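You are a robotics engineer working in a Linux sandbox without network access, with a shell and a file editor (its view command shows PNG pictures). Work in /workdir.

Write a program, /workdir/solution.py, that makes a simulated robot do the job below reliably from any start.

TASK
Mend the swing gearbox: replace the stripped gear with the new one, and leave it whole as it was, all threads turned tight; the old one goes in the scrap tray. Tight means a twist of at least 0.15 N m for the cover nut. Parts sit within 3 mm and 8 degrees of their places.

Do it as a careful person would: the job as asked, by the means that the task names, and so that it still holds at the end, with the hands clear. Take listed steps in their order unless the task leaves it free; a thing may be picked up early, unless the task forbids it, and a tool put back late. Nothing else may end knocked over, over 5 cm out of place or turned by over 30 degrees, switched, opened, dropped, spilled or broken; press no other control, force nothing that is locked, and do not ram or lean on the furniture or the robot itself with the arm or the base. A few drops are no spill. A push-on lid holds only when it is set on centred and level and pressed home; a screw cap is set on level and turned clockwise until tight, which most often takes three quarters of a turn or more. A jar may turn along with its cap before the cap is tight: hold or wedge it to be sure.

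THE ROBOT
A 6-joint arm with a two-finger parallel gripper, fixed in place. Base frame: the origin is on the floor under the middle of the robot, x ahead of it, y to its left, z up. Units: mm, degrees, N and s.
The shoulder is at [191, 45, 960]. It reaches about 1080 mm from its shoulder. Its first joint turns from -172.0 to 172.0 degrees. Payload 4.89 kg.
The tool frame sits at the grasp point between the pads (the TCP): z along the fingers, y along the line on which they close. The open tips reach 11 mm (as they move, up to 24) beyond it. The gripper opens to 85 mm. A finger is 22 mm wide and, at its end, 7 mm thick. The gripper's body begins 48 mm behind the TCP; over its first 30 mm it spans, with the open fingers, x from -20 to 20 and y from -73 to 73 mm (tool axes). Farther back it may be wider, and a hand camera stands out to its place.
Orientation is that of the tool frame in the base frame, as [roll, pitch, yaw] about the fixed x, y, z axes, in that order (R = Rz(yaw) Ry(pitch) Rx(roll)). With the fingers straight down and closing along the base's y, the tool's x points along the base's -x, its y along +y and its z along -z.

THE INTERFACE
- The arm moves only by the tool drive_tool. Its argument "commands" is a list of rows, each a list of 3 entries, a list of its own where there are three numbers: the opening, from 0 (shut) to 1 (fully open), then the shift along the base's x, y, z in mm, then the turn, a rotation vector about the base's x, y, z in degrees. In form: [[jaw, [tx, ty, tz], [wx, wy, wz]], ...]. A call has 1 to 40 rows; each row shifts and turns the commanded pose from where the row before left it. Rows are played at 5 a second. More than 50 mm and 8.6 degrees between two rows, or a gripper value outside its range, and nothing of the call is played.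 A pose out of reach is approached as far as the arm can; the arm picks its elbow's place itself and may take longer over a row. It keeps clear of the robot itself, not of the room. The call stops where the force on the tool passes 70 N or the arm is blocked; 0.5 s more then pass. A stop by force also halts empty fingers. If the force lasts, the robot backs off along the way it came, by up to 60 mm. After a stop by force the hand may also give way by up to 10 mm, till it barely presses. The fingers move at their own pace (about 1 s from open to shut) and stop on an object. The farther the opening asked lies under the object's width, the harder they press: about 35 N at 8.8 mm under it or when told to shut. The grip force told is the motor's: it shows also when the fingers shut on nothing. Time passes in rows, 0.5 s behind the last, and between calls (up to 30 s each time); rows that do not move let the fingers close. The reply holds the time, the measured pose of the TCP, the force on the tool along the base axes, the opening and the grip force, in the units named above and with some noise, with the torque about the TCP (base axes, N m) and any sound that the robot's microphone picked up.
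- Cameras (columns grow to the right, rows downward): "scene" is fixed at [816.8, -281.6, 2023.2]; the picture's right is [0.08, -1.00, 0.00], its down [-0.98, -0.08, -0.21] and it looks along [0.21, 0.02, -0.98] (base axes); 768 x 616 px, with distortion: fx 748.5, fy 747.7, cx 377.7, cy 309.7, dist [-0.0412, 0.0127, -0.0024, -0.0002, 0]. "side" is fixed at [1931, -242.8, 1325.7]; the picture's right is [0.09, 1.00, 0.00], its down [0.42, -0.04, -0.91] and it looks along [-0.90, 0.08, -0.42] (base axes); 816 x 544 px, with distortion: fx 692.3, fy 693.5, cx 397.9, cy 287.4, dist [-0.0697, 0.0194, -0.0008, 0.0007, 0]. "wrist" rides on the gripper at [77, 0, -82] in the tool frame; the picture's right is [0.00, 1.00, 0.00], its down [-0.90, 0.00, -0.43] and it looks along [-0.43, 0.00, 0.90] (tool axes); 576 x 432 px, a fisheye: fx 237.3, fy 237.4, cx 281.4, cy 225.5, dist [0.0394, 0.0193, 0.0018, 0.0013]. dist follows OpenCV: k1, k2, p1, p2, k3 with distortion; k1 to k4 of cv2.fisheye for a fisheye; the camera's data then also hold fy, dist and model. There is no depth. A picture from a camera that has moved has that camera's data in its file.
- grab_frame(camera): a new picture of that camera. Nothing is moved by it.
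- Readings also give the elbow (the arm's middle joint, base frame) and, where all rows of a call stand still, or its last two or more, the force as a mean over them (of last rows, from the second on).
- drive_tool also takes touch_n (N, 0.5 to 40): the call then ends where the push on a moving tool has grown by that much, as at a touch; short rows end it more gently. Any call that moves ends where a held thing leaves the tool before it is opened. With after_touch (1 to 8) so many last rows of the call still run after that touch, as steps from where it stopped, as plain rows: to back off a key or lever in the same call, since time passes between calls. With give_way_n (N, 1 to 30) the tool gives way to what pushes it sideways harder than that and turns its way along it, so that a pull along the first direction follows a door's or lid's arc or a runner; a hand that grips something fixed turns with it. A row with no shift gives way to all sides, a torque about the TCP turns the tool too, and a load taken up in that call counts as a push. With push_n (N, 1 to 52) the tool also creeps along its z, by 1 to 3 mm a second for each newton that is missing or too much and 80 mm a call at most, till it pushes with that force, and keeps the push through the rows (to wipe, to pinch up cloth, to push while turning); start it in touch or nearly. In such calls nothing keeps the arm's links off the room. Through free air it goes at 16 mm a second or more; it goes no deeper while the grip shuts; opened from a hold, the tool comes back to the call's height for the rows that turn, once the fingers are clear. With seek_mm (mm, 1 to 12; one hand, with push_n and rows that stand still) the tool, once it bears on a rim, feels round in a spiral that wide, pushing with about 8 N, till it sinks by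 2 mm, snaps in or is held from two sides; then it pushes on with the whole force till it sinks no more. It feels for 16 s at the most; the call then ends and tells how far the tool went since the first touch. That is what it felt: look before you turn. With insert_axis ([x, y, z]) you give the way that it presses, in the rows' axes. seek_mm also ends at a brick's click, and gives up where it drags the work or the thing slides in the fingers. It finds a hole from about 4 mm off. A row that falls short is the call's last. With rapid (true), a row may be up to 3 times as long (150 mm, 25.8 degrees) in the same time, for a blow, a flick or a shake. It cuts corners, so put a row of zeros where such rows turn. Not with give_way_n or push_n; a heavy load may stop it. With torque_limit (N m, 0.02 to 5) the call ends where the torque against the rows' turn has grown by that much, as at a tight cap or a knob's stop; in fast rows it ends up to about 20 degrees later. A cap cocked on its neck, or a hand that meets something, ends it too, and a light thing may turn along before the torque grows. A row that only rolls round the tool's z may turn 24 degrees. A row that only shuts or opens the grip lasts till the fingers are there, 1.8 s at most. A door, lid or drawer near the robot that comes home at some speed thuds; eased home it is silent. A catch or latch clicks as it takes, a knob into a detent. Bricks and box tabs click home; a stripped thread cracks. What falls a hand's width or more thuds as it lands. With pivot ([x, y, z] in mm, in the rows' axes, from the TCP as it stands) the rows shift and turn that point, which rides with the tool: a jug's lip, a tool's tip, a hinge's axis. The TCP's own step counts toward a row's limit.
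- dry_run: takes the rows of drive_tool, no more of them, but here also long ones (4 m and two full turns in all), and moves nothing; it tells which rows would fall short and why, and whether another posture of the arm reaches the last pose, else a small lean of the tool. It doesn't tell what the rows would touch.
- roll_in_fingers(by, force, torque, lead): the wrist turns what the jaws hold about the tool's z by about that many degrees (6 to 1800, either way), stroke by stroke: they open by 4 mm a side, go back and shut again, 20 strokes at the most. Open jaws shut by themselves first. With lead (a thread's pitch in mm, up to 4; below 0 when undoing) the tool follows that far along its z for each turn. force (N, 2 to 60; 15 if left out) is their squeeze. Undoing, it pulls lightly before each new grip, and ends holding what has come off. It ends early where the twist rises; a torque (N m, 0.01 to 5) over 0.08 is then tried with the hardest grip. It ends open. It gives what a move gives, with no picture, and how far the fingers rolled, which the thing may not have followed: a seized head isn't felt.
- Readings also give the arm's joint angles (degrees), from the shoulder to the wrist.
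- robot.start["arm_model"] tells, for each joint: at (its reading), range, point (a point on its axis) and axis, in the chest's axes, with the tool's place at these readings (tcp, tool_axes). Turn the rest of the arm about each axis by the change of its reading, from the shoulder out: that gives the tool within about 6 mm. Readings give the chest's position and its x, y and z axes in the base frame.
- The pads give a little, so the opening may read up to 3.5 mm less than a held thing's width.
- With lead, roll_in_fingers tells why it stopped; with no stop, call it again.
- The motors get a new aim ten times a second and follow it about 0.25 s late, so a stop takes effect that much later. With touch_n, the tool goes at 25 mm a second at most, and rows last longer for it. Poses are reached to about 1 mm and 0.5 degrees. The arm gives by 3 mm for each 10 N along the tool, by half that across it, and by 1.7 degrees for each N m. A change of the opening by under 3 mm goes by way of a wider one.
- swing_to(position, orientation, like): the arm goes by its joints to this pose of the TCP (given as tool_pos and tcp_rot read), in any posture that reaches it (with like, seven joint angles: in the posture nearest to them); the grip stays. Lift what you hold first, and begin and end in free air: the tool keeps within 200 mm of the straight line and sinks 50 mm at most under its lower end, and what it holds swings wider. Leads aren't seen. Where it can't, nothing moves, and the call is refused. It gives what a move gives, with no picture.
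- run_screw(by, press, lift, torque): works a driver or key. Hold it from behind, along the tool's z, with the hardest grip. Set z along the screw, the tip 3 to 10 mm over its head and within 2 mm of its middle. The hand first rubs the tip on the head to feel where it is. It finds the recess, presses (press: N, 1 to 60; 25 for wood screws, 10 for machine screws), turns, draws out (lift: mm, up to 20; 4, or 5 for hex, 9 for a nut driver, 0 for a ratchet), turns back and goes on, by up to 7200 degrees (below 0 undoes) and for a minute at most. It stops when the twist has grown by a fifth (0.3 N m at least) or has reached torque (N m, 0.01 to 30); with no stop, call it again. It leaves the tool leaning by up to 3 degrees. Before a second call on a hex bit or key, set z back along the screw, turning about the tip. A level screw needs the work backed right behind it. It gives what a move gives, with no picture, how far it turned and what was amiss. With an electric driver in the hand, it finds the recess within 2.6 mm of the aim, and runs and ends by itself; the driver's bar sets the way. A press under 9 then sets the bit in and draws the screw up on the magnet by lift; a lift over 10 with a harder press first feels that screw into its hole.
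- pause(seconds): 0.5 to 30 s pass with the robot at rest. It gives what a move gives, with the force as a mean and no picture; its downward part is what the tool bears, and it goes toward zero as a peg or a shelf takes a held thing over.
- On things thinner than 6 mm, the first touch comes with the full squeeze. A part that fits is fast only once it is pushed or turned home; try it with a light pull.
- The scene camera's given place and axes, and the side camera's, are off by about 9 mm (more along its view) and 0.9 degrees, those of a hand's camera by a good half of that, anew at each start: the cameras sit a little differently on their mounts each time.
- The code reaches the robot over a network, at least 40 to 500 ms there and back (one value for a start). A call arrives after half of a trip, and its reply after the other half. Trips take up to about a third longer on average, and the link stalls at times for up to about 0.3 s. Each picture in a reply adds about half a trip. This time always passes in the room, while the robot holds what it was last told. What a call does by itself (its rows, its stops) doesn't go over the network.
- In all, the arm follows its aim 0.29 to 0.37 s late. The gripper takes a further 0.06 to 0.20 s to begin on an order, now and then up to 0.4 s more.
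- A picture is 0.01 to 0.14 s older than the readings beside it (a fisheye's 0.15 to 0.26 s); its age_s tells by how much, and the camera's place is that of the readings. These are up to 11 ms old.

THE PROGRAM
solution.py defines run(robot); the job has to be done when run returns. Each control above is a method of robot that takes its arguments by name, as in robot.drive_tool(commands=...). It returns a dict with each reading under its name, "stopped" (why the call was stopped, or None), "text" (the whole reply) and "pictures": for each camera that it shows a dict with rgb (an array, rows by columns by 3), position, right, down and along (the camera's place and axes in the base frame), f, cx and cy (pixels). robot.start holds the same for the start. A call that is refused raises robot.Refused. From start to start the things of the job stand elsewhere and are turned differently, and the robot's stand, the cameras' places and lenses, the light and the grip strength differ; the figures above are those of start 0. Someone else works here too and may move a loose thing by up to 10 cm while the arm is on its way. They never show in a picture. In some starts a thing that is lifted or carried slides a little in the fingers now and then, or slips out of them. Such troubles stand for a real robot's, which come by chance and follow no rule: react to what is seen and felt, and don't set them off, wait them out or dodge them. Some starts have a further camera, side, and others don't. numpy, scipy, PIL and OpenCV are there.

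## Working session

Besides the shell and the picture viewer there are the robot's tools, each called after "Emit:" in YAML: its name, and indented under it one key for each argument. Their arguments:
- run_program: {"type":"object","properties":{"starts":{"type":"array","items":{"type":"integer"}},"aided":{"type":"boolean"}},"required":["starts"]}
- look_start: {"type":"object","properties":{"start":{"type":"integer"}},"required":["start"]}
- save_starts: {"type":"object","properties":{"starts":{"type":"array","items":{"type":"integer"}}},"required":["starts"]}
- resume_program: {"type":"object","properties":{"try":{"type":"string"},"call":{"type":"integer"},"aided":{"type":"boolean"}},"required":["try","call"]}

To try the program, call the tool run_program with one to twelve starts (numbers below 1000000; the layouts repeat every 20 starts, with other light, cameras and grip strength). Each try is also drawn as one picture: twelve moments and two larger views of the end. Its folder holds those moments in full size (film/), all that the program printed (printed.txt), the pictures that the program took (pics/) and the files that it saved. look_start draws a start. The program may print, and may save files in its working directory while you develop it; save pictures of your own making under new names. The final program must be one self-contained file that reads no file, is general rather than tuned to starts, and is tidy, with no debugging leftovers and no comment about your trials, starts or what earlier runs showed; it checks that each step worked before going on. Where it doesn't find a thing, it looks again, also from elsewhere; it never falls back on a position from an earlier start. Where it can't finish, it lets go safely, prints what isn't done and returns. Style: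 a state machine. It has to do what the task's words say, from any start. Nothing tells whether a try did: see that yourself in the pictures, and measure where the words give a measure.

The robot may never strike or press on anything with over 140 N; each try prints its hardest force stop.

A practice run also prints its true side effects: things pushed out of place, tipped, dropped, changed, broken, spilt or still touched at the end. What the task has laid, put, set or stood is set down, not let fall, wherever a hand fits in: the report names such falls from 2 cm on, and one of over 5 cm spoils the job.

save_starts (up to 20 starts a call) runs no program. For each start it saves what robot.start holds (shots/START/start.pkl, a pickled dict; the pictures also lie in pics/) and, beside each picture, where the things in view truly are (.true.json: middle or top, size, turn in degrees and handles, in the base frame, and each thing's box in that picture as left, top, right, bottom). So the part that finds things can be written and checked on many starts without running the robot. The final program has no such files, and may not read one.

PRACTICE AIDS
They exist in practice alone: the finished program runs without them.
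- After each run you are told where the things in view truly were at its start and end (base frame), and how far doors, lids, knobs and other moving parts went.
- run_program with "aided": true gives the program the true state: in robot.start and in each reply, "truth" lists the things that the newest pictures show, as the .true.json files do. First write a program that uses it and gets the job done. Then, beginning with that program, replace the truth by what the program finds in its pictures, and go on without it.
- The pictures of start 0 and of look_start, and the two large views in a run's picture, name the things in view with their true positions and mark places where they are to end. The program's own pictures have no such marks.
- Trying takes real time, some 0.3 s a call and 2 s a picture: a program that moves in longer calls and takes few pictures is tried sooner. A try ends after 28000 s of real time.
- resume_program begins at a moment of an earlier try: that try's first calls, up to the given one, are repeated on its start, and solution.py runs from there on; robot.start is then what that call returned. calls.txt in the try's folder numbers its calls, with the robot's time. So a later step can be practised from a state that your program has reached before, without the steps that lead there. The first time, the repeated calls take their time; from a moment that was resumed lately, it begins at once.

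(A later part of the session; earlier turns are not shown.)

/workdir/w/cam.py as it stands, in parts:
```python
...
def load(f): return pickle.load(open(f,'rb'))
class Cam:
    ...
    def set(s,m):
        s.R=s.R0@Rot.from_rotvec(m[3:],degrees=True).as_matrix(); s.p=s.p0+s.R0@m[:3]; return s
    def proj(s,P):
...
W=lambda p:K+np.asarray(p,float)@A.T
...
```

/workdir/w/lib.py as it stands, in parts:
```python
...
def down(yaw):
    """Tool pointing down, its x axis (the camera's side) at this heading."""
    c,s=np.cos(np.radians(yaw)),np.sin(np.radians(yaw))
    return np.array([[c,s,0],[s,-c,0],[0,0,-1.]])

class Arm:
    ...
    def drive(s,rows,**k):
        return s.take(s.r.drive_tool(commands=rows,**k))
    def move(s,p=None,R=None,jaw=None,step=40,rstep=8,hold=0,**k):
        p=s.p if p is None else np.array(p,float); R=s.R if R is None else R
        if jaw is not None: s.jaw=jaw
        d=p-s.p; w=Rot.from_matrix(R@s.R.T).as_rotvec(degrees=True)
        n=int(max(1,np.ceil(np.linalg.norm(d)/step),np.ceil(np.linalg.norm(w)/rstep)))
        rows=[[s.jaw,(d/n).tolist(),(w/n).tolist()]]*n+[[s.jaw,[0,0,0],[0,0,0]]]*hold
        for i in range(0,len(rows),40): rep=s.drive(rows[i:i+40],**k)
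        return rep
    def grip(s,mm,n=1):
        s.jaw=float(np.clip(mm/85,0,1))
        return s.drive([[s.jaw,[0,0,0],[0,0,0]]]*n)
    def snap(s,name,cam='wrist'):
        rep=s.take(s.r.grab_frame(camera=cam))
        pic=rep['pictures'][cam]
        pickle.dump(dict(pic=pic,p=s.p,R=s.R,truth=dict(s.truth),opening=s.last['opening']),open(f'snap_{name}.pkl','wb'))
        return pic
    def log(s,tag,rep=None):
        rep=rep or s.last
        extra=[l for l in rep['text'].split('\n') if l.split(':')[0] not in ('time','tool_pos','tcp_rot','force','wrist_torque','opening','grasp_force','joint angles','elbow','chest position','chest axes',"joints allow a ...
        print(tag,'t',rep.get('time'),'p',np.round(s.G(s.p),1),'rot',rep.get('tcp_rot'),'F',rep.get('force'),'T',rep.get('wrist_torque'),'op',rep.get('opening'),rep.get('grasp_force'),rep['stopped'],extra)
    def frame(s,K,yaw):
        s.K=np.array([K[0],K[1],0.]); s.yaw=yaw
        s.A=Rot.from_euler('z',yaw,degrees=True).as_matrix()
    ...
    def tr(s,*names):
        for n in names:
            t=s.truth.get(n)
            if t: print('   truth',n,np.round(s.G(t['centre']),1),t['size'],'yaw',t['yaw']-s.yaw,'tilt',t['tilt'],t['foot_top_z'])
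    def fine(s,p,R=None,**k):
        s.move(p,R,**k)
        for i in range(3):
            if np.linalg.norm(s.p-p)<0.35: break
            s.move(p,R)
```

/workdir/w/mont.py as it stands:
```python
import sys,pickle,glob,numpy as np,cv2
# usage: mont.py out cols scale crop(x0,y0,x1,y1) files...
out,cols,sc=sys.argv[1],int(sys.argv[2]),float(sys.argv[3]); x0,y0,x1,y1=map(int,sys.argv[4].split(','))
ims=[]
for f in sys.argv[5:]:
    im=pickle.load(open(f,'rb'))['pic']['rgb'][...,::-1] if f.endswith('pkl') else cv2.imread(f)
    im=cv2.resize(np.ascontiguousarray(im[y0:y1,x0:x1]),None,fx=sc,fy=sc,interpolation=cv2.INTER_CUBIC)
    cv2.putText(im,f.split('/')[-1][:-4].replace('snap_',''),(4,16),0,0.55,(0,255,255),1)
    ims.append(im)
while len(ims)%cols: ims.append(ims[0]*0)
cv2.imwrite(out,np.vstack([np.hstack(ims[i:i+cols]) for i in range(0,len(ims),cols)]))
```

View /workdir/w/m.png

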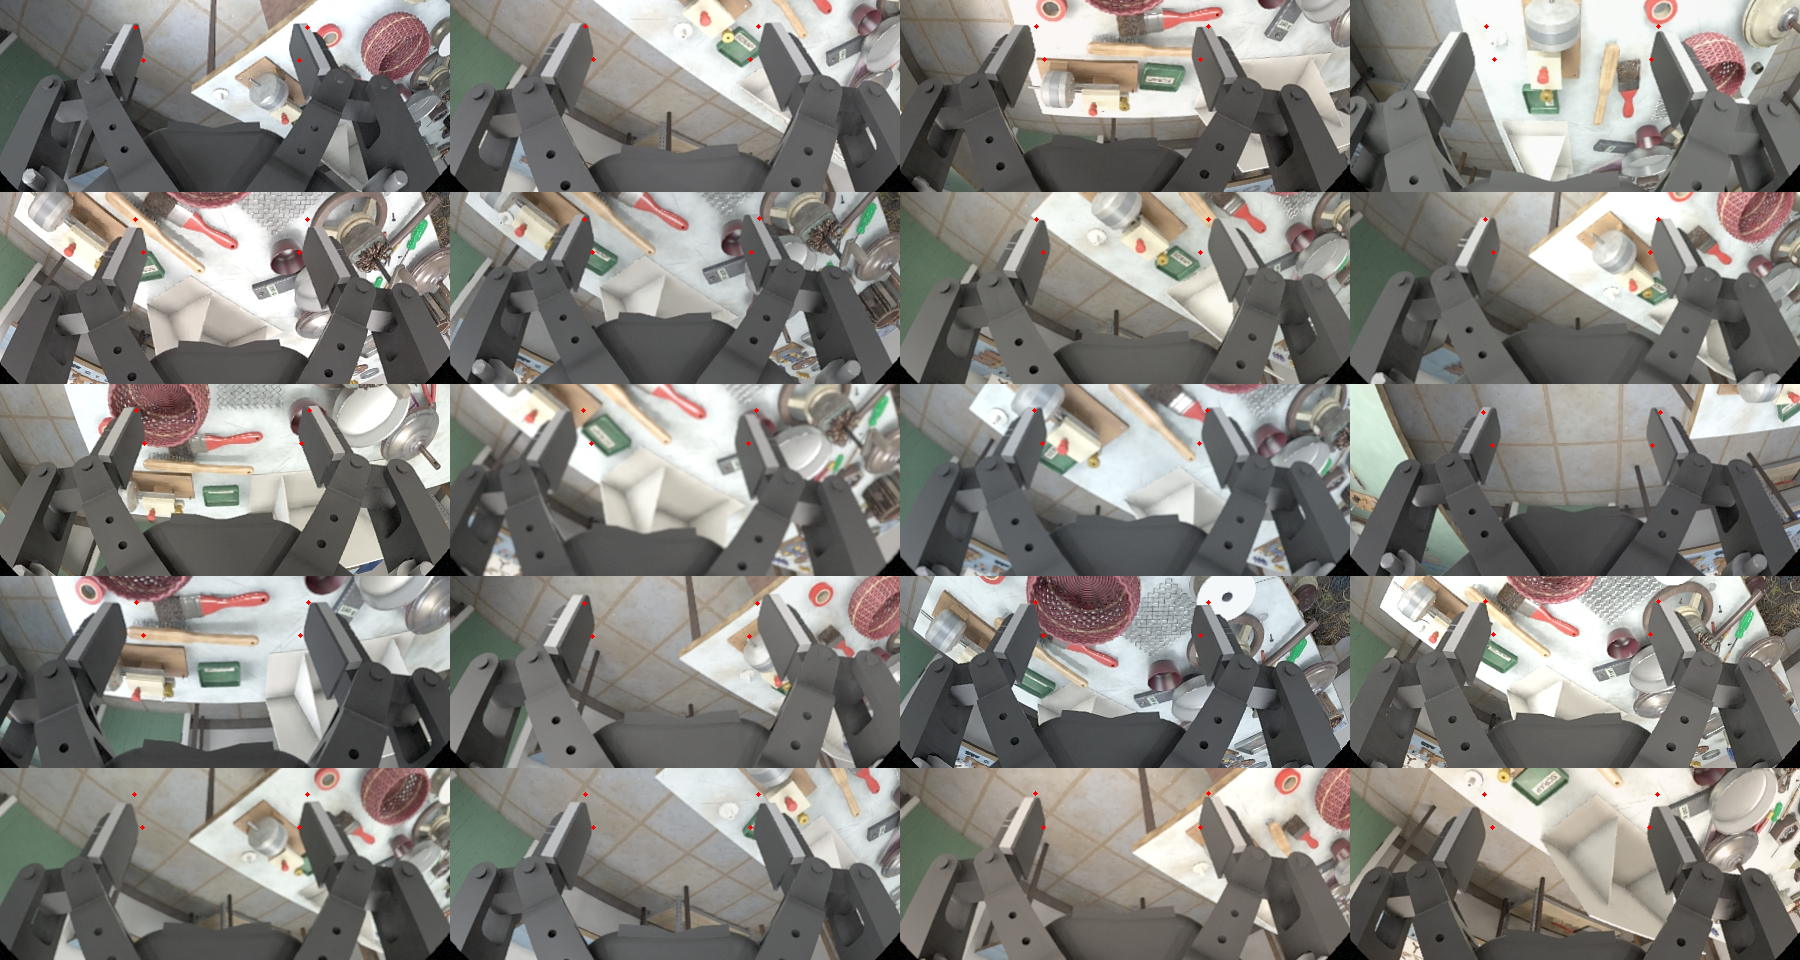

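```bash
cd /workdir; cat > w/ba.py <<'E'
import sys; sys.path.insert(0,'w')
from cam import *
import itertools
def rect(c,z,res=1.0,u0=-200,u1=300,v0=-200,v1=300):
    u,v=np.meshgrid(np.arange(u0,u1,res),np.arange(v1,v0,-res))
    P=W(np.stack([u,v,0*u+z],-1)); q=c.proj(P).astype(np.float32)
    return cv2.remap(c.rgb,q[...,0],q[...,1],cv2.INTER_CUBIC),q
if __name__=='__main__':
    R='runs/006_start0'
    m=np.array([0,0,0,0,0,0.])
    ims=[]
    for i in range(6):
        c=Cam(load(f'{R}/snap_i{i}.pkl')['pic'])
        im=cv2.resize(c.rgb[90:350,160:420],None,fx=4,fy=4,interpolation=cv2.INTER_CUBIC)
    # hand-picked points in the 2.4x montage (x,y): spindle top, gear hub top, stud top, peg top, screw, housing corners
    P={ 'spin':{0:(287,331),1:(955,350),2:(1607,398),3:(226,972),4:(827,1027),5:(1528,1085)},
        'hub':{0:(285,384),1:(881,375),2:(1503,357),3:(301,994),4:(931,987),5:(1526,961)},
        'stud':{0:(285,484),1:(795,447),2:(1370,351),3:(390,1068),4:(1069,982),5:(1526,816)},
        'peg':{1:(726,361),2:(1337,218),5:(1616,727)},
        'screw':{0:(404,428),2:(1373,394),3:(497,930),4:(1094,773),5:(1377,728)},
        'h--':{0:(194,210),1:(944,189),2:(1677,263),3:(126,928),4:(779,1041)},
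        'h-+':{0:(381,212),1:(1058,309),3:(239,808),4:(761,896),5:(1452,1083)},
        'h++':{0:(363,439),1:(885,452),3:(421,985),4:(1026,899),5:(1435,860)},
        'h+-':{0:(205,440),1:(764,366),2:(1408,267),3:(313,1077),4:(1016,1040),5:(1618,860)},
        'b++':{0:(428,444),3:(528,922),4:(1123,743),5:(1348,703)},
        'b+-':{1:(706,345),2:(1322,183),5:(1641,696)}}
    C=[Cam(load(f'{R}/snap_i{i}.pkl')['pic']) for i in range(6)]
    names=list(P)
    def res(x):
        for c in C: c.set(x[:6])
        X=x[6:].reshape(-1,3); o=[]
        for n,p in zip(names,X):
            for i,q in P[n].items():
                uv=(np.array(q)-[624*(i%3),624*(i//3)]+.5)/2.4-.5+[160,90]
                o+=list(C[i].proj(W(p))-uv)
        return np.r_[o,(X[0,2]-855)*3,(X[1,2]-833)*3]
    r=least_squares(res,np.r_[np.zeros(6),np.tile([20,0,820],len(names))],loss='soft_l1')
    print(r.x[:6],np.std(r.fun))
    for n,p in zip(names,r.x[6:].reshape(-1,3)): print(n,p)
E
python3 w/ba.py
```

```text
[  2.28   0.84 -17.53  -0.51   0.49   0.04] 0.6507838220074259
spin [ -0.89   0.16 855.01]
hub [ 27.71   0.05 832.99]
stud [ 70.38  -0.09 830.57]
peg [ 92.23 -30.18 782.05]
screw [ 92.02  55.45 769.27]
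h-- [-23.92 -25.92 824.13]
h-+ [-23.83  26.61 824.96]
h++ [ 55.84  26.45 824.32]
h+- [ 56.54 -25.99 824.58]
b++ [102.03  67.81 767.74]
b+- [102.98 -40.64 766.39]
```

```bash
cd /workdir; tail -1 runs/006_start0/calls.txt; cat > w/e6.py <<'E'
def run(robot):
    a=Arm(robot); a.frame([808.6,-230.6],45)
    H=down(a.yaw+180)
    a.move(a.W(0,0,890),H,jaw=0.35)
    a.fine(a.W(0,0,860),H); a.log('at'); a.snap('s0')
    a.grip(0); a.log('grip'); a.snap('s1')
    for i in range(4):
        a.drive([[0,[0,0,3],[0,0,0]]]); a.log('pull')
    a.move(a.p+[0,0,30],step=5,touch_n=8); a.log('up'); a.snap('s2'); a.tr('clutch spindle','stripped gear')
    a.move(a.W(-60,-145,900),H); a.move(a.W(-60,-145,822),H); a.log('low'); a.snap('s3')
    a.move(a.W(-60,-145,810),H,step=1,touch_n=3); a.log('touch'); a.tr('clutch spindle')
    a.grip(30); a.log('open'); a.move(a.W(-60,-145,880),H); a.snap('s4'); a.tr('clutch spindle')
    T=H@Rot.from_euler('y',-40,degrees=True).as_matrix()
    a.move(a.W(-20,-100,900),down(a.yaw+90),jaw=1)
    a.move(a.W(-60,-80,835),down(a.yaw+90)@Rot.from_euler('y',-15,degrees=True).as_matrix()); a.snap('s5')
    a.move(a.W(-60,-80,900),down(a.yaw+90))
    a.move(a.W(27.6,0,900),H,jaw=0.35); a.snap('g0')
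    a.fine(a.W(27.6,0,845),H); a.log('at'); a.snap('g1')
    a.grip(0); a.log('grip'); a.snap('g2')
    for i in range(4):
        a.drive([[0,[0,0,3],[0,0,0]]]); a.log('pull')
    a.move(a.p+[0,0,30],step=5,touch_n=8); a.log('up'); a.snap('g3'); a.tr('clutch spindle','stripped gear')
    a.move(a.W(161,-13,900),H); a.move(a.W(161,-13,815),H); a.log('low'); a.snap('g4')
    a.move(a.W(161,-13,795),H,step=2,touch_n=3); a.log('touch'); a.tr('stripped gear')
    a.grip(30); a.log('open'); a.move(a.W(161,-13,900),H); a.snap('g5'); a.tr('stripped gear')
    for i,(dy,z) in enumerate([(180,875),(270,875),(90,875),(0,875)]):
        a.move(a.W(20,0,z),down(a.yaw+dy),hold=1,jaw=1); a.snap(f'i{i}')
    a.move(a.W(20,0,900),H)
E
cat w/lib.py w/e6.py > solution.py
```

```text
92 303.0 s drive_tool
```

Emit:
resume_program:
  try: "006_start0"
  call: 92
  aided: true

```text
start 0: the program ran to its end; ended at 381 s after 56 calls; force stops 0; side effects: none; picture: runs/007_start0/film.png
truly, at the start (base frame, mm): new gear middle [804.0, -396.0, 774.0], turned -167.0 degrees; gearbox cover middle [828.0, -212.0, 828.0], turned 45.0 degrees; cover nut middle [858.0, -182.0, 837.0], turned 45.0 degrees; swing knob middle [809.0, -231.0, 855.0], turned 45.0 degrees; scrap top [932.0, -127.0, 764.0], turned 118.0 degrees
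truly, at the end (base frame, mm): new gear middle [804.0, -396.0, 774.0], turned -167.0 degrees; clutch spindle middle [868.0, -376.0, 785.0], turned 46.0 degrees; gearbox cover middle [949.0, -247.0, 768.0], turned 45.0 degrees; cover nut middle [880.0, -301.0, 773.0], turned 42.0 degrees; swing knob middle [843.0, -335.0, 771.0], turned 45.0 degrees; stripped gear middle [933.0, -126.0, 778.0], turned 45.0 degrees; scrap top [932.0, -127.0, 764.0], turned 118.0 degrees; wire brush middle [810.0, -60.0, 780.0], turned -138.0 degrees; scrap tray middle [932.0, -127.0, 771.0], turned 118.0 degrees; paint brush middle [792.0, 14.0, 768.0], turned -127.0 degrees; insulating tape middle [601.0, -134.0, 769.0], turned -135.0 degrees; woven basket middle [620.0, 52.0, 809.0], turned -135.0 degrees; steel mesh middle [728.0, 191.0, 762.0], turned -135.0 degrees; fan canopy middle [871.0, 214.0, 785.0], turned -135.0 degrees
truly, parts that move: tare key slides from 0 (shut) to 2 (open) mm: -0 at the start, -0 to -0 on the way, -0 at the end
ow's line, as far along as the tool got ["stopped in row 8: the force on the tool changed by as much as was asked; the commanded pose now lies on the row's line, as far along as the tool got"]
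   truth clutch spindle [ -60.8 -144.8  785. ] [27.0, 27.0, 51.0] yaw 1.0 tilt 0 [760.0, 811.0]
open t 325.6 p [ -60.5 -144.4  815.7] rot [180.0, 0.0, -134.9] F [-0.3, 0.8, 1.1] T [-0.02, -0.01, -0.01] op 30.5 0.0 None ['mean force: [-0.09, 0.07, 0.04]']
   truth clutch spindle [ -60.8 -144.8  785. ] [27.0, 27.0, 51.0] yaw 1.0 tilt 0 [760.0, 811.0]
at t 341.6 p [ 27.9  -0.1 844.9] rot [-180.0, 0.3, -134.8] F [0.2, 0.8, 0.7] T [0.01, 0.01, 0.0] op 29.6 0.0 None []
grip t 343.6 p [ 27.9  -0.1 844.9] rot [-180.0, 0.3, -134.8] F [0.3, 0.2, -0.7] T [-0.01, 0.0, 0.04] op 14.2 34.6 None ['mean force: [-0.25, 0.05, 0.03]']
pull t 345.1 p [ 27.9  -0.3 847.7] rot [-180.0, 0.3, -134.8] F [0.6, -0.2, -0.2] T [-0.01, 0.02, -0.01] op 14.2 35.3 None []
pull t 346.1 p [ 28.1  -0.3 850.7] rot [-180.0, 0.3, -134.8] F [-0.5, 0.2, 0.1] T [-0.01, 0.01, -0.01] op 14.2 34.5 None []
pull t 347.2 p [ 28.   -0.3 853.5] rot [-180.0, 0.3, -134.8] F [-0.4, 0.2, 0.0] T [-0.01, -0.04, 0.01] op 14.2 35.0 None []
pull t 348.3 p [ 28.1  -0.3 857.3] rot [-180.0, 0.3, -134.8] F [0.3, 0.1, 0.5] T [-0.01, -0.01, -0.03] op 14.2 34.6 None []
up t 350.4 p [ 28.    1.1 886.2] rot [179.9, 0.3, -134.8] F [0.4, -0.4, -0.5] T [0.01, -0.02, -0.03] op 14.2 34.8 None []
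   truth clutch spindle [ -60.8 -144.8  785. ] [27.0, 27.0, 51.0] yaw 1.0 tilt 0 [760.0, 811.0]
   truth stripped gear [ 28.3   0.8 860. ] [43.0, 43.0, 29.0] yaw 0.0 tilt 0 [845.0, 874.0]
low t 353.9 p [160.8 -13.4 814.9] rot [-179.8, 0.1, -134.8] F [-0.5, 0.4, -1.2] T [0.01, -0.01, 0.02] op 14.2 34.7 None []
touch t 356.5 p [162.1 -13.9 804.5] rot [-179.8, 0.1, -134.8] F [0.0, -0.5, 0.1] T [0.03, 0.03, -0.02] op 14.2 35.2 stopped in row 8: the force on the tool changed by as much as was asked; the commanded pose now lies on the row's line, as far along as the tool got ["stopped in row 8: the force on the tool changed by as much as was asked; the commanded pose now lies on the row's line, as far along as the tool got"]
   truth stripped gear [161.9 -14.  778. ] [43.0, 43.0, 29.0] yaw 0.0 tilt 0 [764.0, 793.0]
open t 358.0 p [162.1 -13.9 804.6] rot [-179.8, 0.1, -134.8] F [-0.3, 0.5, 0.2] T [0.02, 0.03, -0.03] op 30.3 0.0 None ['mean force: [0.07, 0.1, 0.1]']
   truth stripped gear [161.9 -14.  778. ] [43.0, 43.0, 29.0] yaw 0.0 tilt 0 [764.0, 793.0]
```

```bash
cd /workdir; R=runs/007_start0; head -11 $R/printed.txt | cut -c1-170; python3 w/mont.py w/m.png 4 1.8 160,90,420,350 $R/snap_s[1245].pkl $R/snap_g[135].pkl $R/snap_i*.pkl
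```

```text
at t 308.9 p [ -0.1  -0.1 859.6] rot [-179.8, 0.1, -135.5] F [-1.1, -1.0, 1.0] T [-0.05, 0.01, 0.01] op 29.5 0.1 None []
grip t 310.9 p [ -0.1  -0.2 859.8] rot [-179.8, 0.1, -135.5] F [0.6, -0.1, -1.1] T [0.0, 0.02, -0.01] op 9.0 34.6 None ['mean force: [-0.19, -0.44, 0.17]']
pull t 312.4 p [  0.    0.  862.9] rot [-179.8, 0.1, -135.5] F [-0.3, 0.6, 0.1] T [0.01, 0.02, -0.01] op 9.0 34.8 None []
pull t 313.4 p [ -0.1   0.1 865.9] rot [-179.8, 0.1, -135.5] F [0.2, 0.2, -0.6] T [0.02, -0.01, 0.01] op 9.0 35.0 None []
pull t 314.5 p [ -0.4  -0.4 868.2] rot [180.0, 0.2, -135.5] F [-1.0, 1.9, 0.4] T [0.09, 0.02, -0.02] op 9.0 34.8 None []
pull t 315.6 p [ -0.5  -0.8 871.5] rot [-179.8, 0.1, -135.5] F [-0.4, -0.2, -1.5] T [0.01, 0.01, 0.01] op 9.0 34.5 None []
up t 317.7 p [ -0.4  -0.3 900.4] rot [-179.8, 0.1, -135.5] F [-0.2, 0.1, 0.0] T [0.02, 0.01, 0.01] op 9.0 34.8 None []
   truth clutch spindle [ -0.   -0.6 870. ] [27.0, 27.0, 51.0] yaw 0.0 tilt 0 [845.0, 896.0]
   truth stripped gear [ 27.6   0.1 818. ] [43.0, 43.0, 29.0] yaw 0.0 tilt 0 [804.0, 833.0]
low t 321.2 p [ -59.3 -144.5  820.1] rot [180.0, 0.0, -134.9] F [0.0, 1.0, -0.2] T [0.0, 0.02, -0.01] op 9.0 35.4 None []
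touch t 323.9 p [ -60.5 -144.4  815.7] rot [180.0, 0.0, -134.9] F [1.0, 0.2, 0.4] T [0.03, 0.02, 0.01] op 9.0 34.9 stopped in row 8: the force on the tool changed by as m
```

View /workdir/w/m.png

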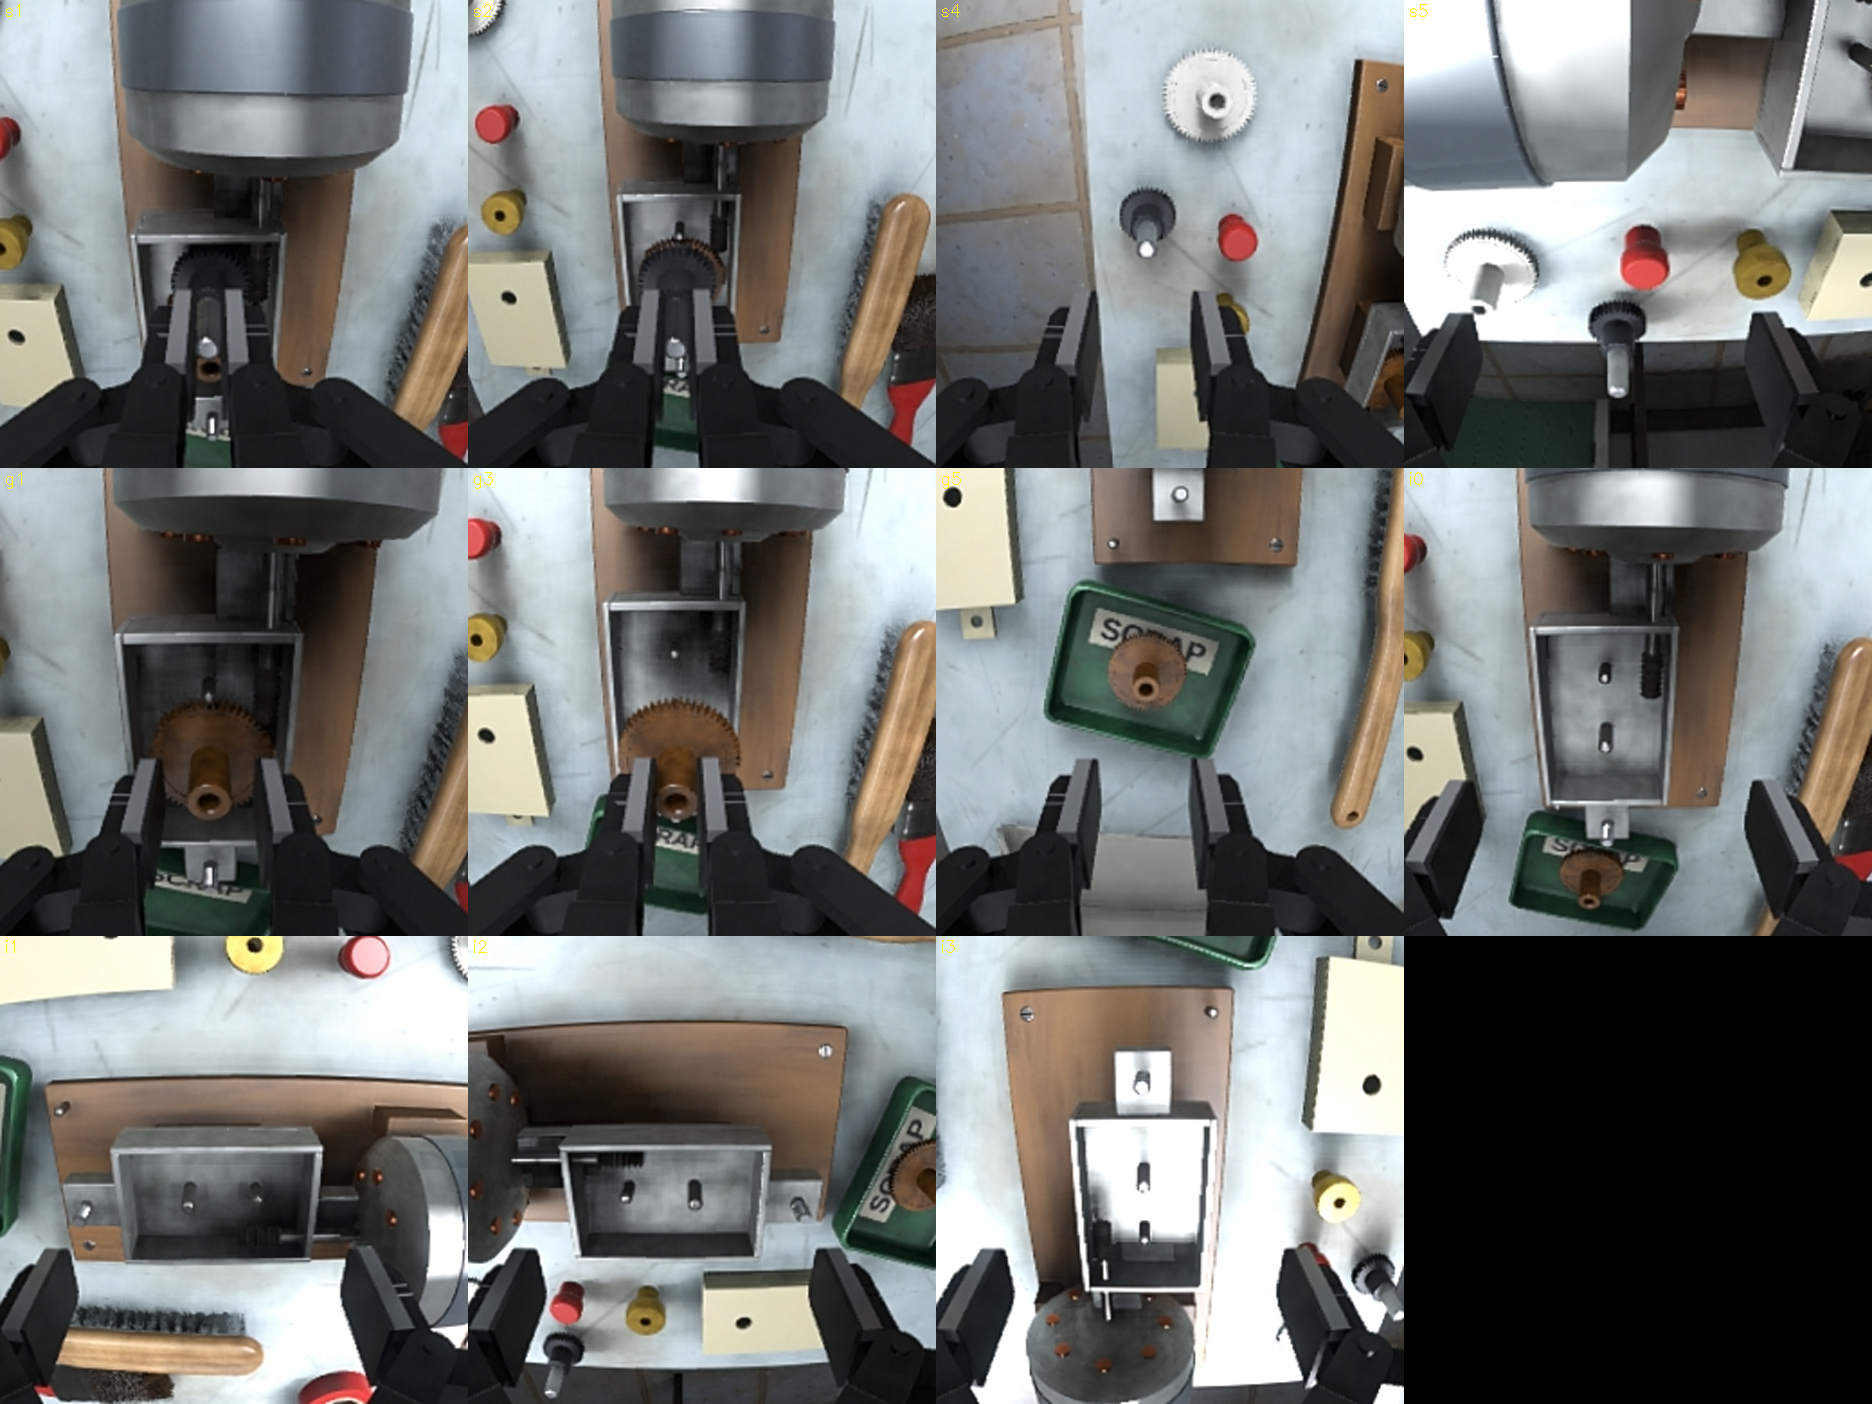

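```bash
cd /workdir; tail -1 runs/007_start0/calls.txt; sed -i "s/rep.get('grasp_force'),rep\['stopped'\],extra)/rep.get('grasp_force'),[e[:110] for e in extra])/" w/lib.py; cat > w/e7.py <<'E'
def run(robot):
    a=Arm(robot); a.frame([808.6,-230.6],45)
    H=down(a.yaw+180)
    g=np.array([804,-396,0.])
    a.move(g+[0,0,900],H,jaw=0.4); a.move(g+[0,0,840],H); a.snap('g0')
    a.fine(g+[0,0,801],H); a.log('at'); a.snap('g1')
    a.grip(0); a.log('grip'); a.snap('g2')
    a.move(g+[0,0,900],H); a.move(a.W(27.6,0,900),H); a.tr('new gear')
    for du,dv in [(0,0),(1,0),(2,0),(0,-1.5),(0,0)]:
        a.fine(a.W(27.6+du,dv,864),H); a.log(f'above {du} {dv}')
        a.move(a.W(27.6+du,dv,840),H,step=2,touch_n=4); a.log('touch'); 
        if (du,dv)==(0,0): a.snap('g3'); a.tr('new gear')
        a.move(a.p+[0,0,864-a.p[2]],H,step=10)
    a.fine(a.W(27.6-2,2,864),H); a.log('above -2,2')
    a.move(a.W(27.6-2,2,840),H,step=2,touch_n=3); a.log('touch')
    a.drive([[0,[0,0,0],[0,0,0]]]*3,push_n=10,seek_mm=5); a.log('seek'); a.snap('g4'); a.tr('new gear')
    a.grip(30); a.log('open'); a.move(a.p+[0,0,55],H); a.snap('g5'); a.tr('new gear')
    s=a.W(-60.8,-144.8,0)
    a.move(s+[0,0,900],H); a.fine(s+[0,0,816],H); a.grip(0); a.log('grip'); a.snap('s0')
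    a.move(s+[0,0,900],H); a.move(a.W(0,0,900),H); a.tr('clutch spindle')
    for du,dv in [(0,0),(-1,0),(-2,0),(0,-1.5),(0,0)]:
        a.fine(a.W(du,dv,880),H); a.log(f'above {du} {dv}')
        a.move(a.W(du,dv,855),H,step=2,touch_n=4); a.log('touch'); 
        if (du,dv)==(0,0): a.snap('s1'); a.tr('clutch spindle','new gear')
        a.move(a.p+[0,0,880-a.p[2]],H,step=10)
E
cat w/lib.py w/e7.py > solution.py
```

```text
148 381.1 s drive_tool
```

Emit:
resume_program:
  try: "007_start0"
  call: 148
  aided: true

```text
start 0: the program ran to its end; ended at 498 s after 89 calls; force stops 0; side effects: gb spindle is still touched; picture: runs/008_start0/film.png
truly, at the start (base frame, mm): new gear middle [804.0, -396.0, 774.0], turned -167.0 degrees; gearbox cover middle [828.0, -212.0, 828.0], turned 45.0 degrees; cover nut middle [858.0, -182.0, 837.0], turned 45.0 degrees; swing knob middle [809.0, -231.0, 855.0], turned 45.0 degrees; scrap top [932.0, -127.0, 764.0], turned 118.0 degrees
truly, at the end (base frame, mm): new gear middle [828.0, -211.0, 818.0], turned -159.0 degrees; clutch spindle middle [808.0, -231.0, 849.0], turned 46.0 degrees; gearbox cover middle [949.0, -247.0, 768.0], turned 45.0 degrees; cover nut middle [880.0, -301.0, 773.0], turned 42.0 degrees; swing knob middle [843.0, -335.0, 771.0], turned 45.0 degrees; stripped gear middle [933.0, -126.0, 778.0], turned 45.0 degrees; scrap top [932.0, -127.0, 764.0], turned 118.0 degrees; wire brush middle [810.0, -60.0, 780.0], turned -138.0 degrees; scrap tray middle [932.0, -127.0, 771.0], turned 118.0 degrees; insulating tape middle [601.0, -134.0, 769.0], turned -135.0 degrees; paint brush middle [792.0, 14.0, 768.0], turned -127.0 degrees; woven basket middle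 [620.0, 52.0, 809.0], turned -135.0 degrees; steel mesh middle [728.0, 191.0, 762.0], turned -135.0 degrees
truly, parts that move: tare key slides from 0 (shut) to 2 (open) mm: -0 at the start, -0 to -0 on the way, -0 at the end
 29.9 0.0 ['mean force: [-0.15, -0.17, 0.01]']
   truth new gear [ 27.6   0.1 818. ] [43.0, 43.0, 29.0] yaw -204.0 tilt 0 [804.0, 833.0]
grip t 452.5 p [ -61.  -144.4  816.2] rot [180.0, 0.4, -135.2] F [-0.1, -0.6, 0.2] T [-0.05, 0.0, -0.01] op 8.7 34.9 ['mean force: [0.06, 0.1, 0.1]']
   truth clutch spindle [  0.7  -1.3 869. ] [27.0, 27.0, 51.0] yaw 1.0 tilt 1 [843.0, 894.0]
above 0 0 t 460.3 p [ -0.5  -0.8 880.5] rot [179.6, 0.1, -134.7] F [0.3, -0.5, 0.1] T [-0.01, 0.01, 0.02] op 8.7 34.4 []
touch t 463.5 p [  0.6   0.1 860.8] rot [-179.8, 0.0, -135.1] F [-0.1, -0.2, 0.7] T [-0.01, -0.01, 0.05] op 8.7 35.0 ['stopped in row 13: the force on the tool changed by as much as was asked; the commanded pose now lies on the r']
   truth clutch spindle [  0.7   0.1 829. ] [27.0, 27.0, 51.0] yaw 1.0 tilt 0 [804.0, 855.0]
   truth new gear [ 27.6   0.1 818. ] [43.0, 43.0, 29.0] yaw -204.0 tilt 0 [804.0, 833.0]
above -1 0 t 469.5 p [ -1.1  -0.4 881.3] rot [-179.8, 0.0, -135.1] F [-0.1, 0.0, 0.4] T [-0.02, 0.0, -0.01] op 8.7 35.4 []
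touch t 473.0 p [ -0.8  -0.4 860.6] rot [179.9, 0.4, -135.1] F [1.1, 0.7, 1.5] T [-0.01, 0.01, 0.0] op 8.7 35.6 ['stopped in row 14: the force on the tool changed by as much as was asked; the commanded pose now lies on the r']
above -2 0 t 477.6 p [ -2.   -0.3 880. ] rot [179.9, 0.1, -134.7] F [0.0, -1.1, -0.9] T [-0.01, 0.0, -0.02] op 8.7 35.1 []
touch t 479.8 p [ -1.2   0.1 871.6] rot [179.9, 0.2, -134.7] F [0.1, 0.3, 0.5] T [0.03, 0.0, 0.0] op 8.7 34.5 ['stopped in row 8: the force on the tool changed by as much as was asked; the commanded pose now lies on the ro']
above 0 -1.5 t 485.3 p [ -0.5  -1.8 880. ] rot [180.0, 0.4, -135.1] F [0.2, 0.3, -0.8] T [-0.02, 0.01, -0.01] op 8.7 35.3 []
touch t 487.4 p [ -0.7  -0.7 871.3] rot [179.9, 0.2, -135.1] F [-0.1, 0.3, -0.7] T [0.06, 0.05, 0.01] op 8.7 35.1 ['stopped in row 7: the force on the tool changed by as much as was asked; the commanded pose now lies on the ro']
above 0 0 t 492.9 p [  0.2  -0.1 880.3] rot [-179.9, -0.5, -135.1] F [0.3, 0.1, -0.7] T [0.0, 0.0, 0.03] op 8.7 34.9 []
touch t 496.2 p [ -0.4   0.2 860.6] rot [-180.0, 0.2, -135.1] F [0.5, -0.7, 1.2] T [-0.05, 0.0, 0.01] op 8.7 34.9 ['stopped in row 13: the force on the tool changed by as much as was asked; the commanded pose now lies on the r']
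   truth clutch spindle [  0.7   0.1 829. ] [27.0, 27.0, 51.0] yaw 1.0 tilt 0 [804.0, 855.0]
   truth new gear [ 27.6   0.1 818. ] [43.0, 43.0, 29.0] yaw -204.0 tilt 0 [804.0, 833.0]
```

```bash
cd /workdir; cut -c1-260 runs/008_start0/printed.txt | head -30
```

```text
at t 388.4 p [-120.3 -114.6  800.3] rot [-179.9, 0.1, -134.9] F [0.1, 0.4, -0.3] T [0.02, -0.01, 0.0] op 33.9 0.1 []
grip t 390.4 p [-120.3 -114.5  800.7] rot [179.8, -0.3, -134.9] F [0.5, 0.8, 0.4] T [-0.02, 0.01, 0.01] op 13.3 35.4 ['mean force: [-0.02, -0.16, 0.22]']
   truth new gear [ 27.6   1.6 877. ] [43.0, 43.0, 29.0] yaw -212.0 tilt 0 [862.0, 892.0]
above 0 0 t 398.6 p [ 27.6  -0.2 863.6] rot [179.8, 0.0, -134.8] F [0.8, 0.8, 0.1] T [0.0, 0.03, 0.03] op 13.3 35.0 []
touch t 401.8 p [ 27.7  -0.  845. ] rot [179.8, 0.0, -134.8] F [1.2, -0.5, 0.5] T [-0.01, -0.03, -0.01] op 13.3 34.6 ['stopped in row 12: the force on the tool changed by as much as was asked; the commanded pose now lies on the r']
   truth new gear [ 27.6   0.1 819. ] [43.0, 43.0, 29.0] yaw -211.0 tilt 0 [804.0, 833.0]
above 1 0 t 405.6 p [ 28.6   0.1 864. ] rot [179.7, 0.0, -134.7] F [0.7, 0.2, 0.1] T [0.04, 0.0, 0.03] op 13.3 34.7 []
touch t 408.9 p [ 28.1  -0.1 844.9] rot [-179.6, 0.0, -134.7] F [-0.4, 0.7, 1.0] T [-0.02, 0.0, 0.0] op 13.3 34.4 ['stopped in row 13: the force on the tool changed by as much as was asked; the commanded pose now lies on the r']
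above 2 0 t 414.6 p [ 29.2  -0.2 864.3] rot [-179.8, 0.3, -135.2] F [-0.7, -0.7, 0.7] T [0.03, -0.04, -0.01] op 13.2 34.3 []
touch t 416.2 p [ 29.3  -0.4 861. ] rot [-179.8, 0.3, -135.2] F [0.0, -0.4, 0.2] T [0.01, -0.01, 0.0] op 13.2 34.2 ['stopped in row 5: the force on the tool changed by as much as was asked; the commanded pose now lies on the ro']
above 0 -1.5 t 421.7 p [ 26.7  -1.8 864.4] rot [179.8, -0.1, -135.2] F [-0.4, 0.2, -0.4] T [-0.03, 0.0, -0.02] op 13.2 35.3 []
touch t 423.0 p [ 26.9  -1.8 862.7] rot [179.8, -0.1, -135.1] F [0.2, -0.2, 0.6] T [0.0, 0.02, -0.01] op 13.2 34.5 ['stopped in row 3: the force on the tool changed by as much as was asked; the commanded pose now lies on the ro']
above 0 0 t 428.6 p [ 27.2   0.1 863.5] rot [179.8, -0.1, -135.1] F [-0.4, -0.7, -0.6] T [0.0, 0.01, -0.01] op 13.2 34.6 []
touch t 430.1 p [ 27.8  -0.4 861. ] rot [-179.9, 0.4, -135.1] F [-0.3, 0.9, 0.5] T [0.04, 0.02, -0.01] op 13.2 34.7 ['stopped in row 4: the force on the tool changed by as much as was asked; the commanded pose now lies on the ro']
   truth new gear [ 26.9  -0.6 835. ] [43.0, 43.0, 29.0] yaw -206.0 tilt 0 [820.0, 850.0]
above -2,2 t 432.6 p [ 25.9   2.1 864. ] rot [179.9, 0.0, -135.1] F [1.0, -1.3, 0.1] T [-0.05, -0.03, 0.01] op 13.2 34.0 []
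touch t 433.9 p [ 26.3   2.3 862.8] rot [179.9, -0.1, -135.1] F [1.3, -1.2, 0.9] T [-0.03, -0.03, -0.03] op 13.2 34.7 ['stopped in row 3: the force on the tool changed by as much as was asked; the commanded pose now lies on the ro']
seek t 440.7 p [ 28.8   0.1 844.6] rot [179.8, 0.1, -134.7] F [-1.0, 0.1, -0.2] T [-0.03, 0.03, -0.01] op 13.2 34.8 ['mean force: [0.7, -1.23, 6.41]', 'the tool went since the first touch: [3.2, -0.1, -18.1]', 'stopped in row 3: it sank and bears again, or is 
   truth new gear [ 27.6   0.1 819. ] [43.0, 43.0, 29.0] yaw -204.0 tilt 0 [804.0, 833.0]
open t 442.5 p [ 28.8  -0.1 844.6] rot [179.8, 0.1, -134.7] F [0.9, -0.4, -0.3] T [0.01, 0.0, 0.01] op 29.9 0.0 ['mean force: [-0.15, -0.17, 0.01]']
   truth new gear [ 27.6   0.1 818. ] [43.0, 43.0, 29.0] yaw -204.0 tilt 0 [804.0, 833.0]
grip t 452.5 p [ -61.  -144.4  816.2] rot [180.0, 0.4, -135.2] F [-0.1, -0.6, 0.2] T [-0.05, 0.0, -0.01] op 8.7 34.9 ['mean force: [0.06, 0.1, 0.1]']
   truth clutch spindle [  0.7  -1.3 869. ] [27.0, 27.0, 51.0] yaw 1.0 tilt 1 [843.0, 894.0]
above 0 0 t 460.3 p [ -0.5  -0.8 880.5] rot [179.6, 0.1, -134.7] F [0.3, -0.5, 0.1] T [-0.01, 0.01, 0.02] op 8.7 34.4 []
touch t 463.5 p [  0.6   0.1 860.8] rot [-179.8, 0.0, -135.1] F [-0.1, -0.2, 0.7] T [-0.01, -0.01, 0.05] op 8.7 35.0 ['stopped in row 13: the force on the tool changed by as much as was asked; the commanded pose now lies on the r']
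   truth clutch spindle [  0.7   0.1 829. ] [27.0, 27.0, 51.0] yaw 1.0 tilt 0 [804.0, 855.0]
   truth new gear [ 27.6   0.1 818. ] [43.0, 43.0, 29.0] yaw -204.0 tilt 0 [804.0, 833.0]
above -1 0 t 469.5 p [ -1.1  -0.4 881.3] rot [-179.8, 0.0, -135.1] F [-0.1, 0.0, 0.4] T [-0.02, 0.0, -0.01] op 8.7 35.4 []
touch t 473.0 p [ -0.8  -0.4 860.6] rot [179.9, 0.4, -135.1] F [1.1, 0.7, 1.5] T [-0.01, 0.01, 0.0] op 8.7 35.6 ['stopped in row 14: the force on the tool changed by as much as was asked; the commanded pose now lies on the r']
above -2 0 t 477.6 p [ -2.   -0.3 880. ] rot [179.9, 0.1, -134.7] F [0.0, -1.1, -0.9] T [-0.01, 0.0, -0.02] op 8.7 35.1 []
```

```bash
cd /workdir; tail -1 runs/008_start0/calls.txt; cat > w/e8.py <<'E'
def run(robot):
    a=Arm(robot); a.frame([808.6,-230.6],45); a.jaw=0
    H=down(a.yaw+180)
    a.fine(a.W(-1,-2.5,876),H); a.log(f'above')
    a.move(a.W(-1,-2.5,855),H,step=2,touch_n=3); a.log('touch'); 
    a.drive([[0,[0,0,0],[0,0,0]]]*3,push_n=10,seek_mm=5); print(a.last['text']); a.log('seek'); a.snap('s0'); a.tr('clutch spindle')
    a.grip(30); a.log('open'); a.move(a.p+[0,0,40],H); a.snap('s1'); a.tr('clutch spindle','new gear')
    c=a.W(87.7-7.4,-110.9,0)
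    a.move(c+[0,0,900],H,jaw=1); a.fine(c+[0,0,786.5],H); a.grip(0); a.log('grip'); a.snap('c0')
    a.move(c+[0,0,900],H); a.move(a.W(19.7,0,900),H); a.tr('gearbox cover')
    for du,dv,w in [(0,0,0),(1.5,0,0),(0,1.5,0),(0,0,2),(0,0,0)]:
        Hw=down(a.yaw+180+w)
        a.fine(a.W(19.7+du,dv,874),Hw); a.log(f'above {du} {dv} {w}')
        a.move(a.W(19.7+du,dv,841),Hw,step=2,touch_n=4); a.log('touch'); 
        if (du,dv,w)==(0,0,0): a.snap('c1'); a.tr('gearbox cover','clutch spindle')
        a.move(a.p+[0,0,874-a.p[2]],Hw,step=10)
    a.fine(a.W(19.7-2,1,874),H); a.log(f'above')
    a.move(a.W(19.7-2,1,841),H,step=2,touch_n=3); a.log('touch'); 
    a.drive([[0,[0,0,0],[0,0,0]]]*3,push_n=10,seek_mm=5); print(a.last['text']); a.log('seek'); a.snap('c2'); a.tr('gearbox cover','clutch spindle')
E
cat w/lib.py w/e8.py > solution.py
```

```text
237 497.8 s drive_tool
```

Emit:
resume_program:
  try: "008_start0"
  call: 237
  aided: true

```text
start 0: the program ran to its end; ended at 586 s after 58 calls; force stops 0; side effects: gb cover is still touched; picture: runs/009_start0/film.png
truly, at the start (base frame, mm): new gear middle [804.0, -396.0, 774.0], turned -167.0 degrees; gearbox cover middle [828.0, -212.0, 828.0], turned 45.0 degrees; cover nut middle [858.0, -182.0, 837.0], turned 45.0 degrees; swing knob middle [809.0, -231.0, 855.0], turned 45.0 degrees; scrap top [932.0, -127.0, 764.0], turned 118.0 degrees
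truly, at the end (base frame, mm): new gear middle [828.0, -211.0, 818.0], turned -159.0 degrees; clutch spindle middle [809.0, -231.0, 829.0], turned 46.0 degrees; gearbox cover middle [828.0, -212.0, 829.0], turned 45.0 degrees; cover nut middle [880.0, -301.0, 773.0], turned 42.0 degrees; swing knob middle [843.0, -335.0, 771.0], turned 45.0 degrees; stripped gear middle [933.0, -126.0, 778.0], turned 45.0 degrees; scrap top [932.0, -127.0, 764.0], turned 118.0 degrees; wire brush middle [810.0, -60.0, 780.0], turned -138.0 degrees; scrap tray middle [932.0, -127.0, 771.0], turned 118.0 degrees; paint brush middle [792.0, 14.0, 768.0], turned -127.0 degrees; insulating tape middle [601.0, -134.0, 769.0], turned -135.0 degrees; woven basket middle [620.0, 52.0, 809.0], turned -135.0 degrees; steel mesh middle [728.0, 191.0, 762.0], turned -135.0 degrees; fan canopy middle [871.0, 214.0, 785.0], turned -135.0 degrees; tare key middle [1017.0, 174.0, 781.0], slid to -0.0 (shut 0.0, open 2.0)
truly, parts that move: tare key slides from 0 (shut) to 2 (open) mm: -0 at the start, -0 to -0 on the way, -0 at the end
 58.1 33.4 ['stopped in row 16: the force on the tool changed by as much as was asked; the commanded pose now lies on the r']
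above 0 0 2 t 558.5 p [ 19.    0.6 873.6] rot [179.9, 0.1, -133.1] F [0.1, -0.1, 0.0] T [0.0, 0.01, -0.02] op 58.1 34.0 []
touch t 561.2 p [ 20.1  -1.4 858.8] rot [-179.8, -0.2, -132.8] F [-0.2, -1.1, -0.6] T [-0.08, 0.0, -0.02] op 58.1 33.7 ['stopped in row 10: the force on the tool changed by as much as was asked; the commanded pose now lies on the r']
above 0 0 0 t 566.9 p [ 19.9   0.3 874.3] rot [-179.8, -0.1, -135.1] F [0.4, 0.6, 0.9] T [0.02, -0.03, 0.03] op 58.1 33.6 []
touch t 569.7 p [ 20.8  -0.7 859.9] rot [-179.8, 0.2, -135.1] F [0.3, 0.0, 0.1] T [0.03, -0.05, 0.01] op 58.1 33.8 ['stopped in row 10: the force on the tool changed by as much as was asked; the commanded pose now lies on the r']
   truth gearbox cover [ 28.3  -0.6 841. ] [105.0, 58.0, 17.0] yaw 0.0 tilt 0 [832.0, 850.0]
   truth clutch spindle [  0.7   0.1 830. ] [27.0, 27.0, 51.0] yaw 1.0 tilt 1 [804.0, 855.0]
above t 575.7 p [ 17.5   1.4 874. ] rot [-180.0, -0.2, -134.6] F [0.3, 0.3, 0.0] T [0.02, -0.05, 0.0] op 58.1 33.8 []
touch t 578.5 p [ 18.4   0.6 858.5] rot [-179.8, 0.0, -135.0] F [2.3, 0.7, -2.1] T [-0.04, -0.07, -0.11] op 58.1 33.7 ['stopped in row 11: the force on the tool changed by as much as was asked; the commanded pose now lies on the r']
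time: 585.5
tool_pos: [823.0, -217.2, 847.2]
tcp_rot: [179.3, -0.3, -135.3]
force: [-2.0, -0.2, 0.6]
mean force: [1.51, 0.15, 6.32]
wrist_torque: [-0.01, -0.05, 0.02]
opening: 58.1
grasp_force: 34.0
joint angles: [-25.6, 49.2, 0.0, 62.8, 111.2, 90.1, -70.3]
elbow: [355.1, -132.4, 1239.7]
joints allow a turn about the tool's z of: [240.0, -100.0]
the tool went since the first touch: [1.7, -0.1, -2.3]
chest position: [-0.1, 0.2, 959.9]
chest axes: [[1.0, 0.0, 0.0], [0.0, 1.0, 0.0], [0.0, 0.0, 1.0]]
stopped in row 3: it sank and bears again, or is held from two sides; the commanded pose is now the measured one
seek t 585.5 p [ 19.7  -0.7 847.2] rot [179.3, -0.3, -135.3] F [-2.0, -0.2, 0.6] T [-0.01, -0.05, 0.02] op 58.1 34.0 ['mean force: [1.51, 0.15, 6.32]', 'the tool went since the first touch: [1.7, -0.1, -2.3]', 'stopped in row 3: it sank and bears again, or is held from two sides; the commanded pose is now the measured o']
   truth gearbox cover [ 26.9  -0.6 829. ] [105.0, 58.0, 17.0] yaw 0.0 tilt 1 [820.0, 838.0]
   truth clutch spindle [ -0.   -0.6 829. ] [27.0, 27.0, 51.0] yaw 1.0 tilt 0 [804.0, 855.0]
```

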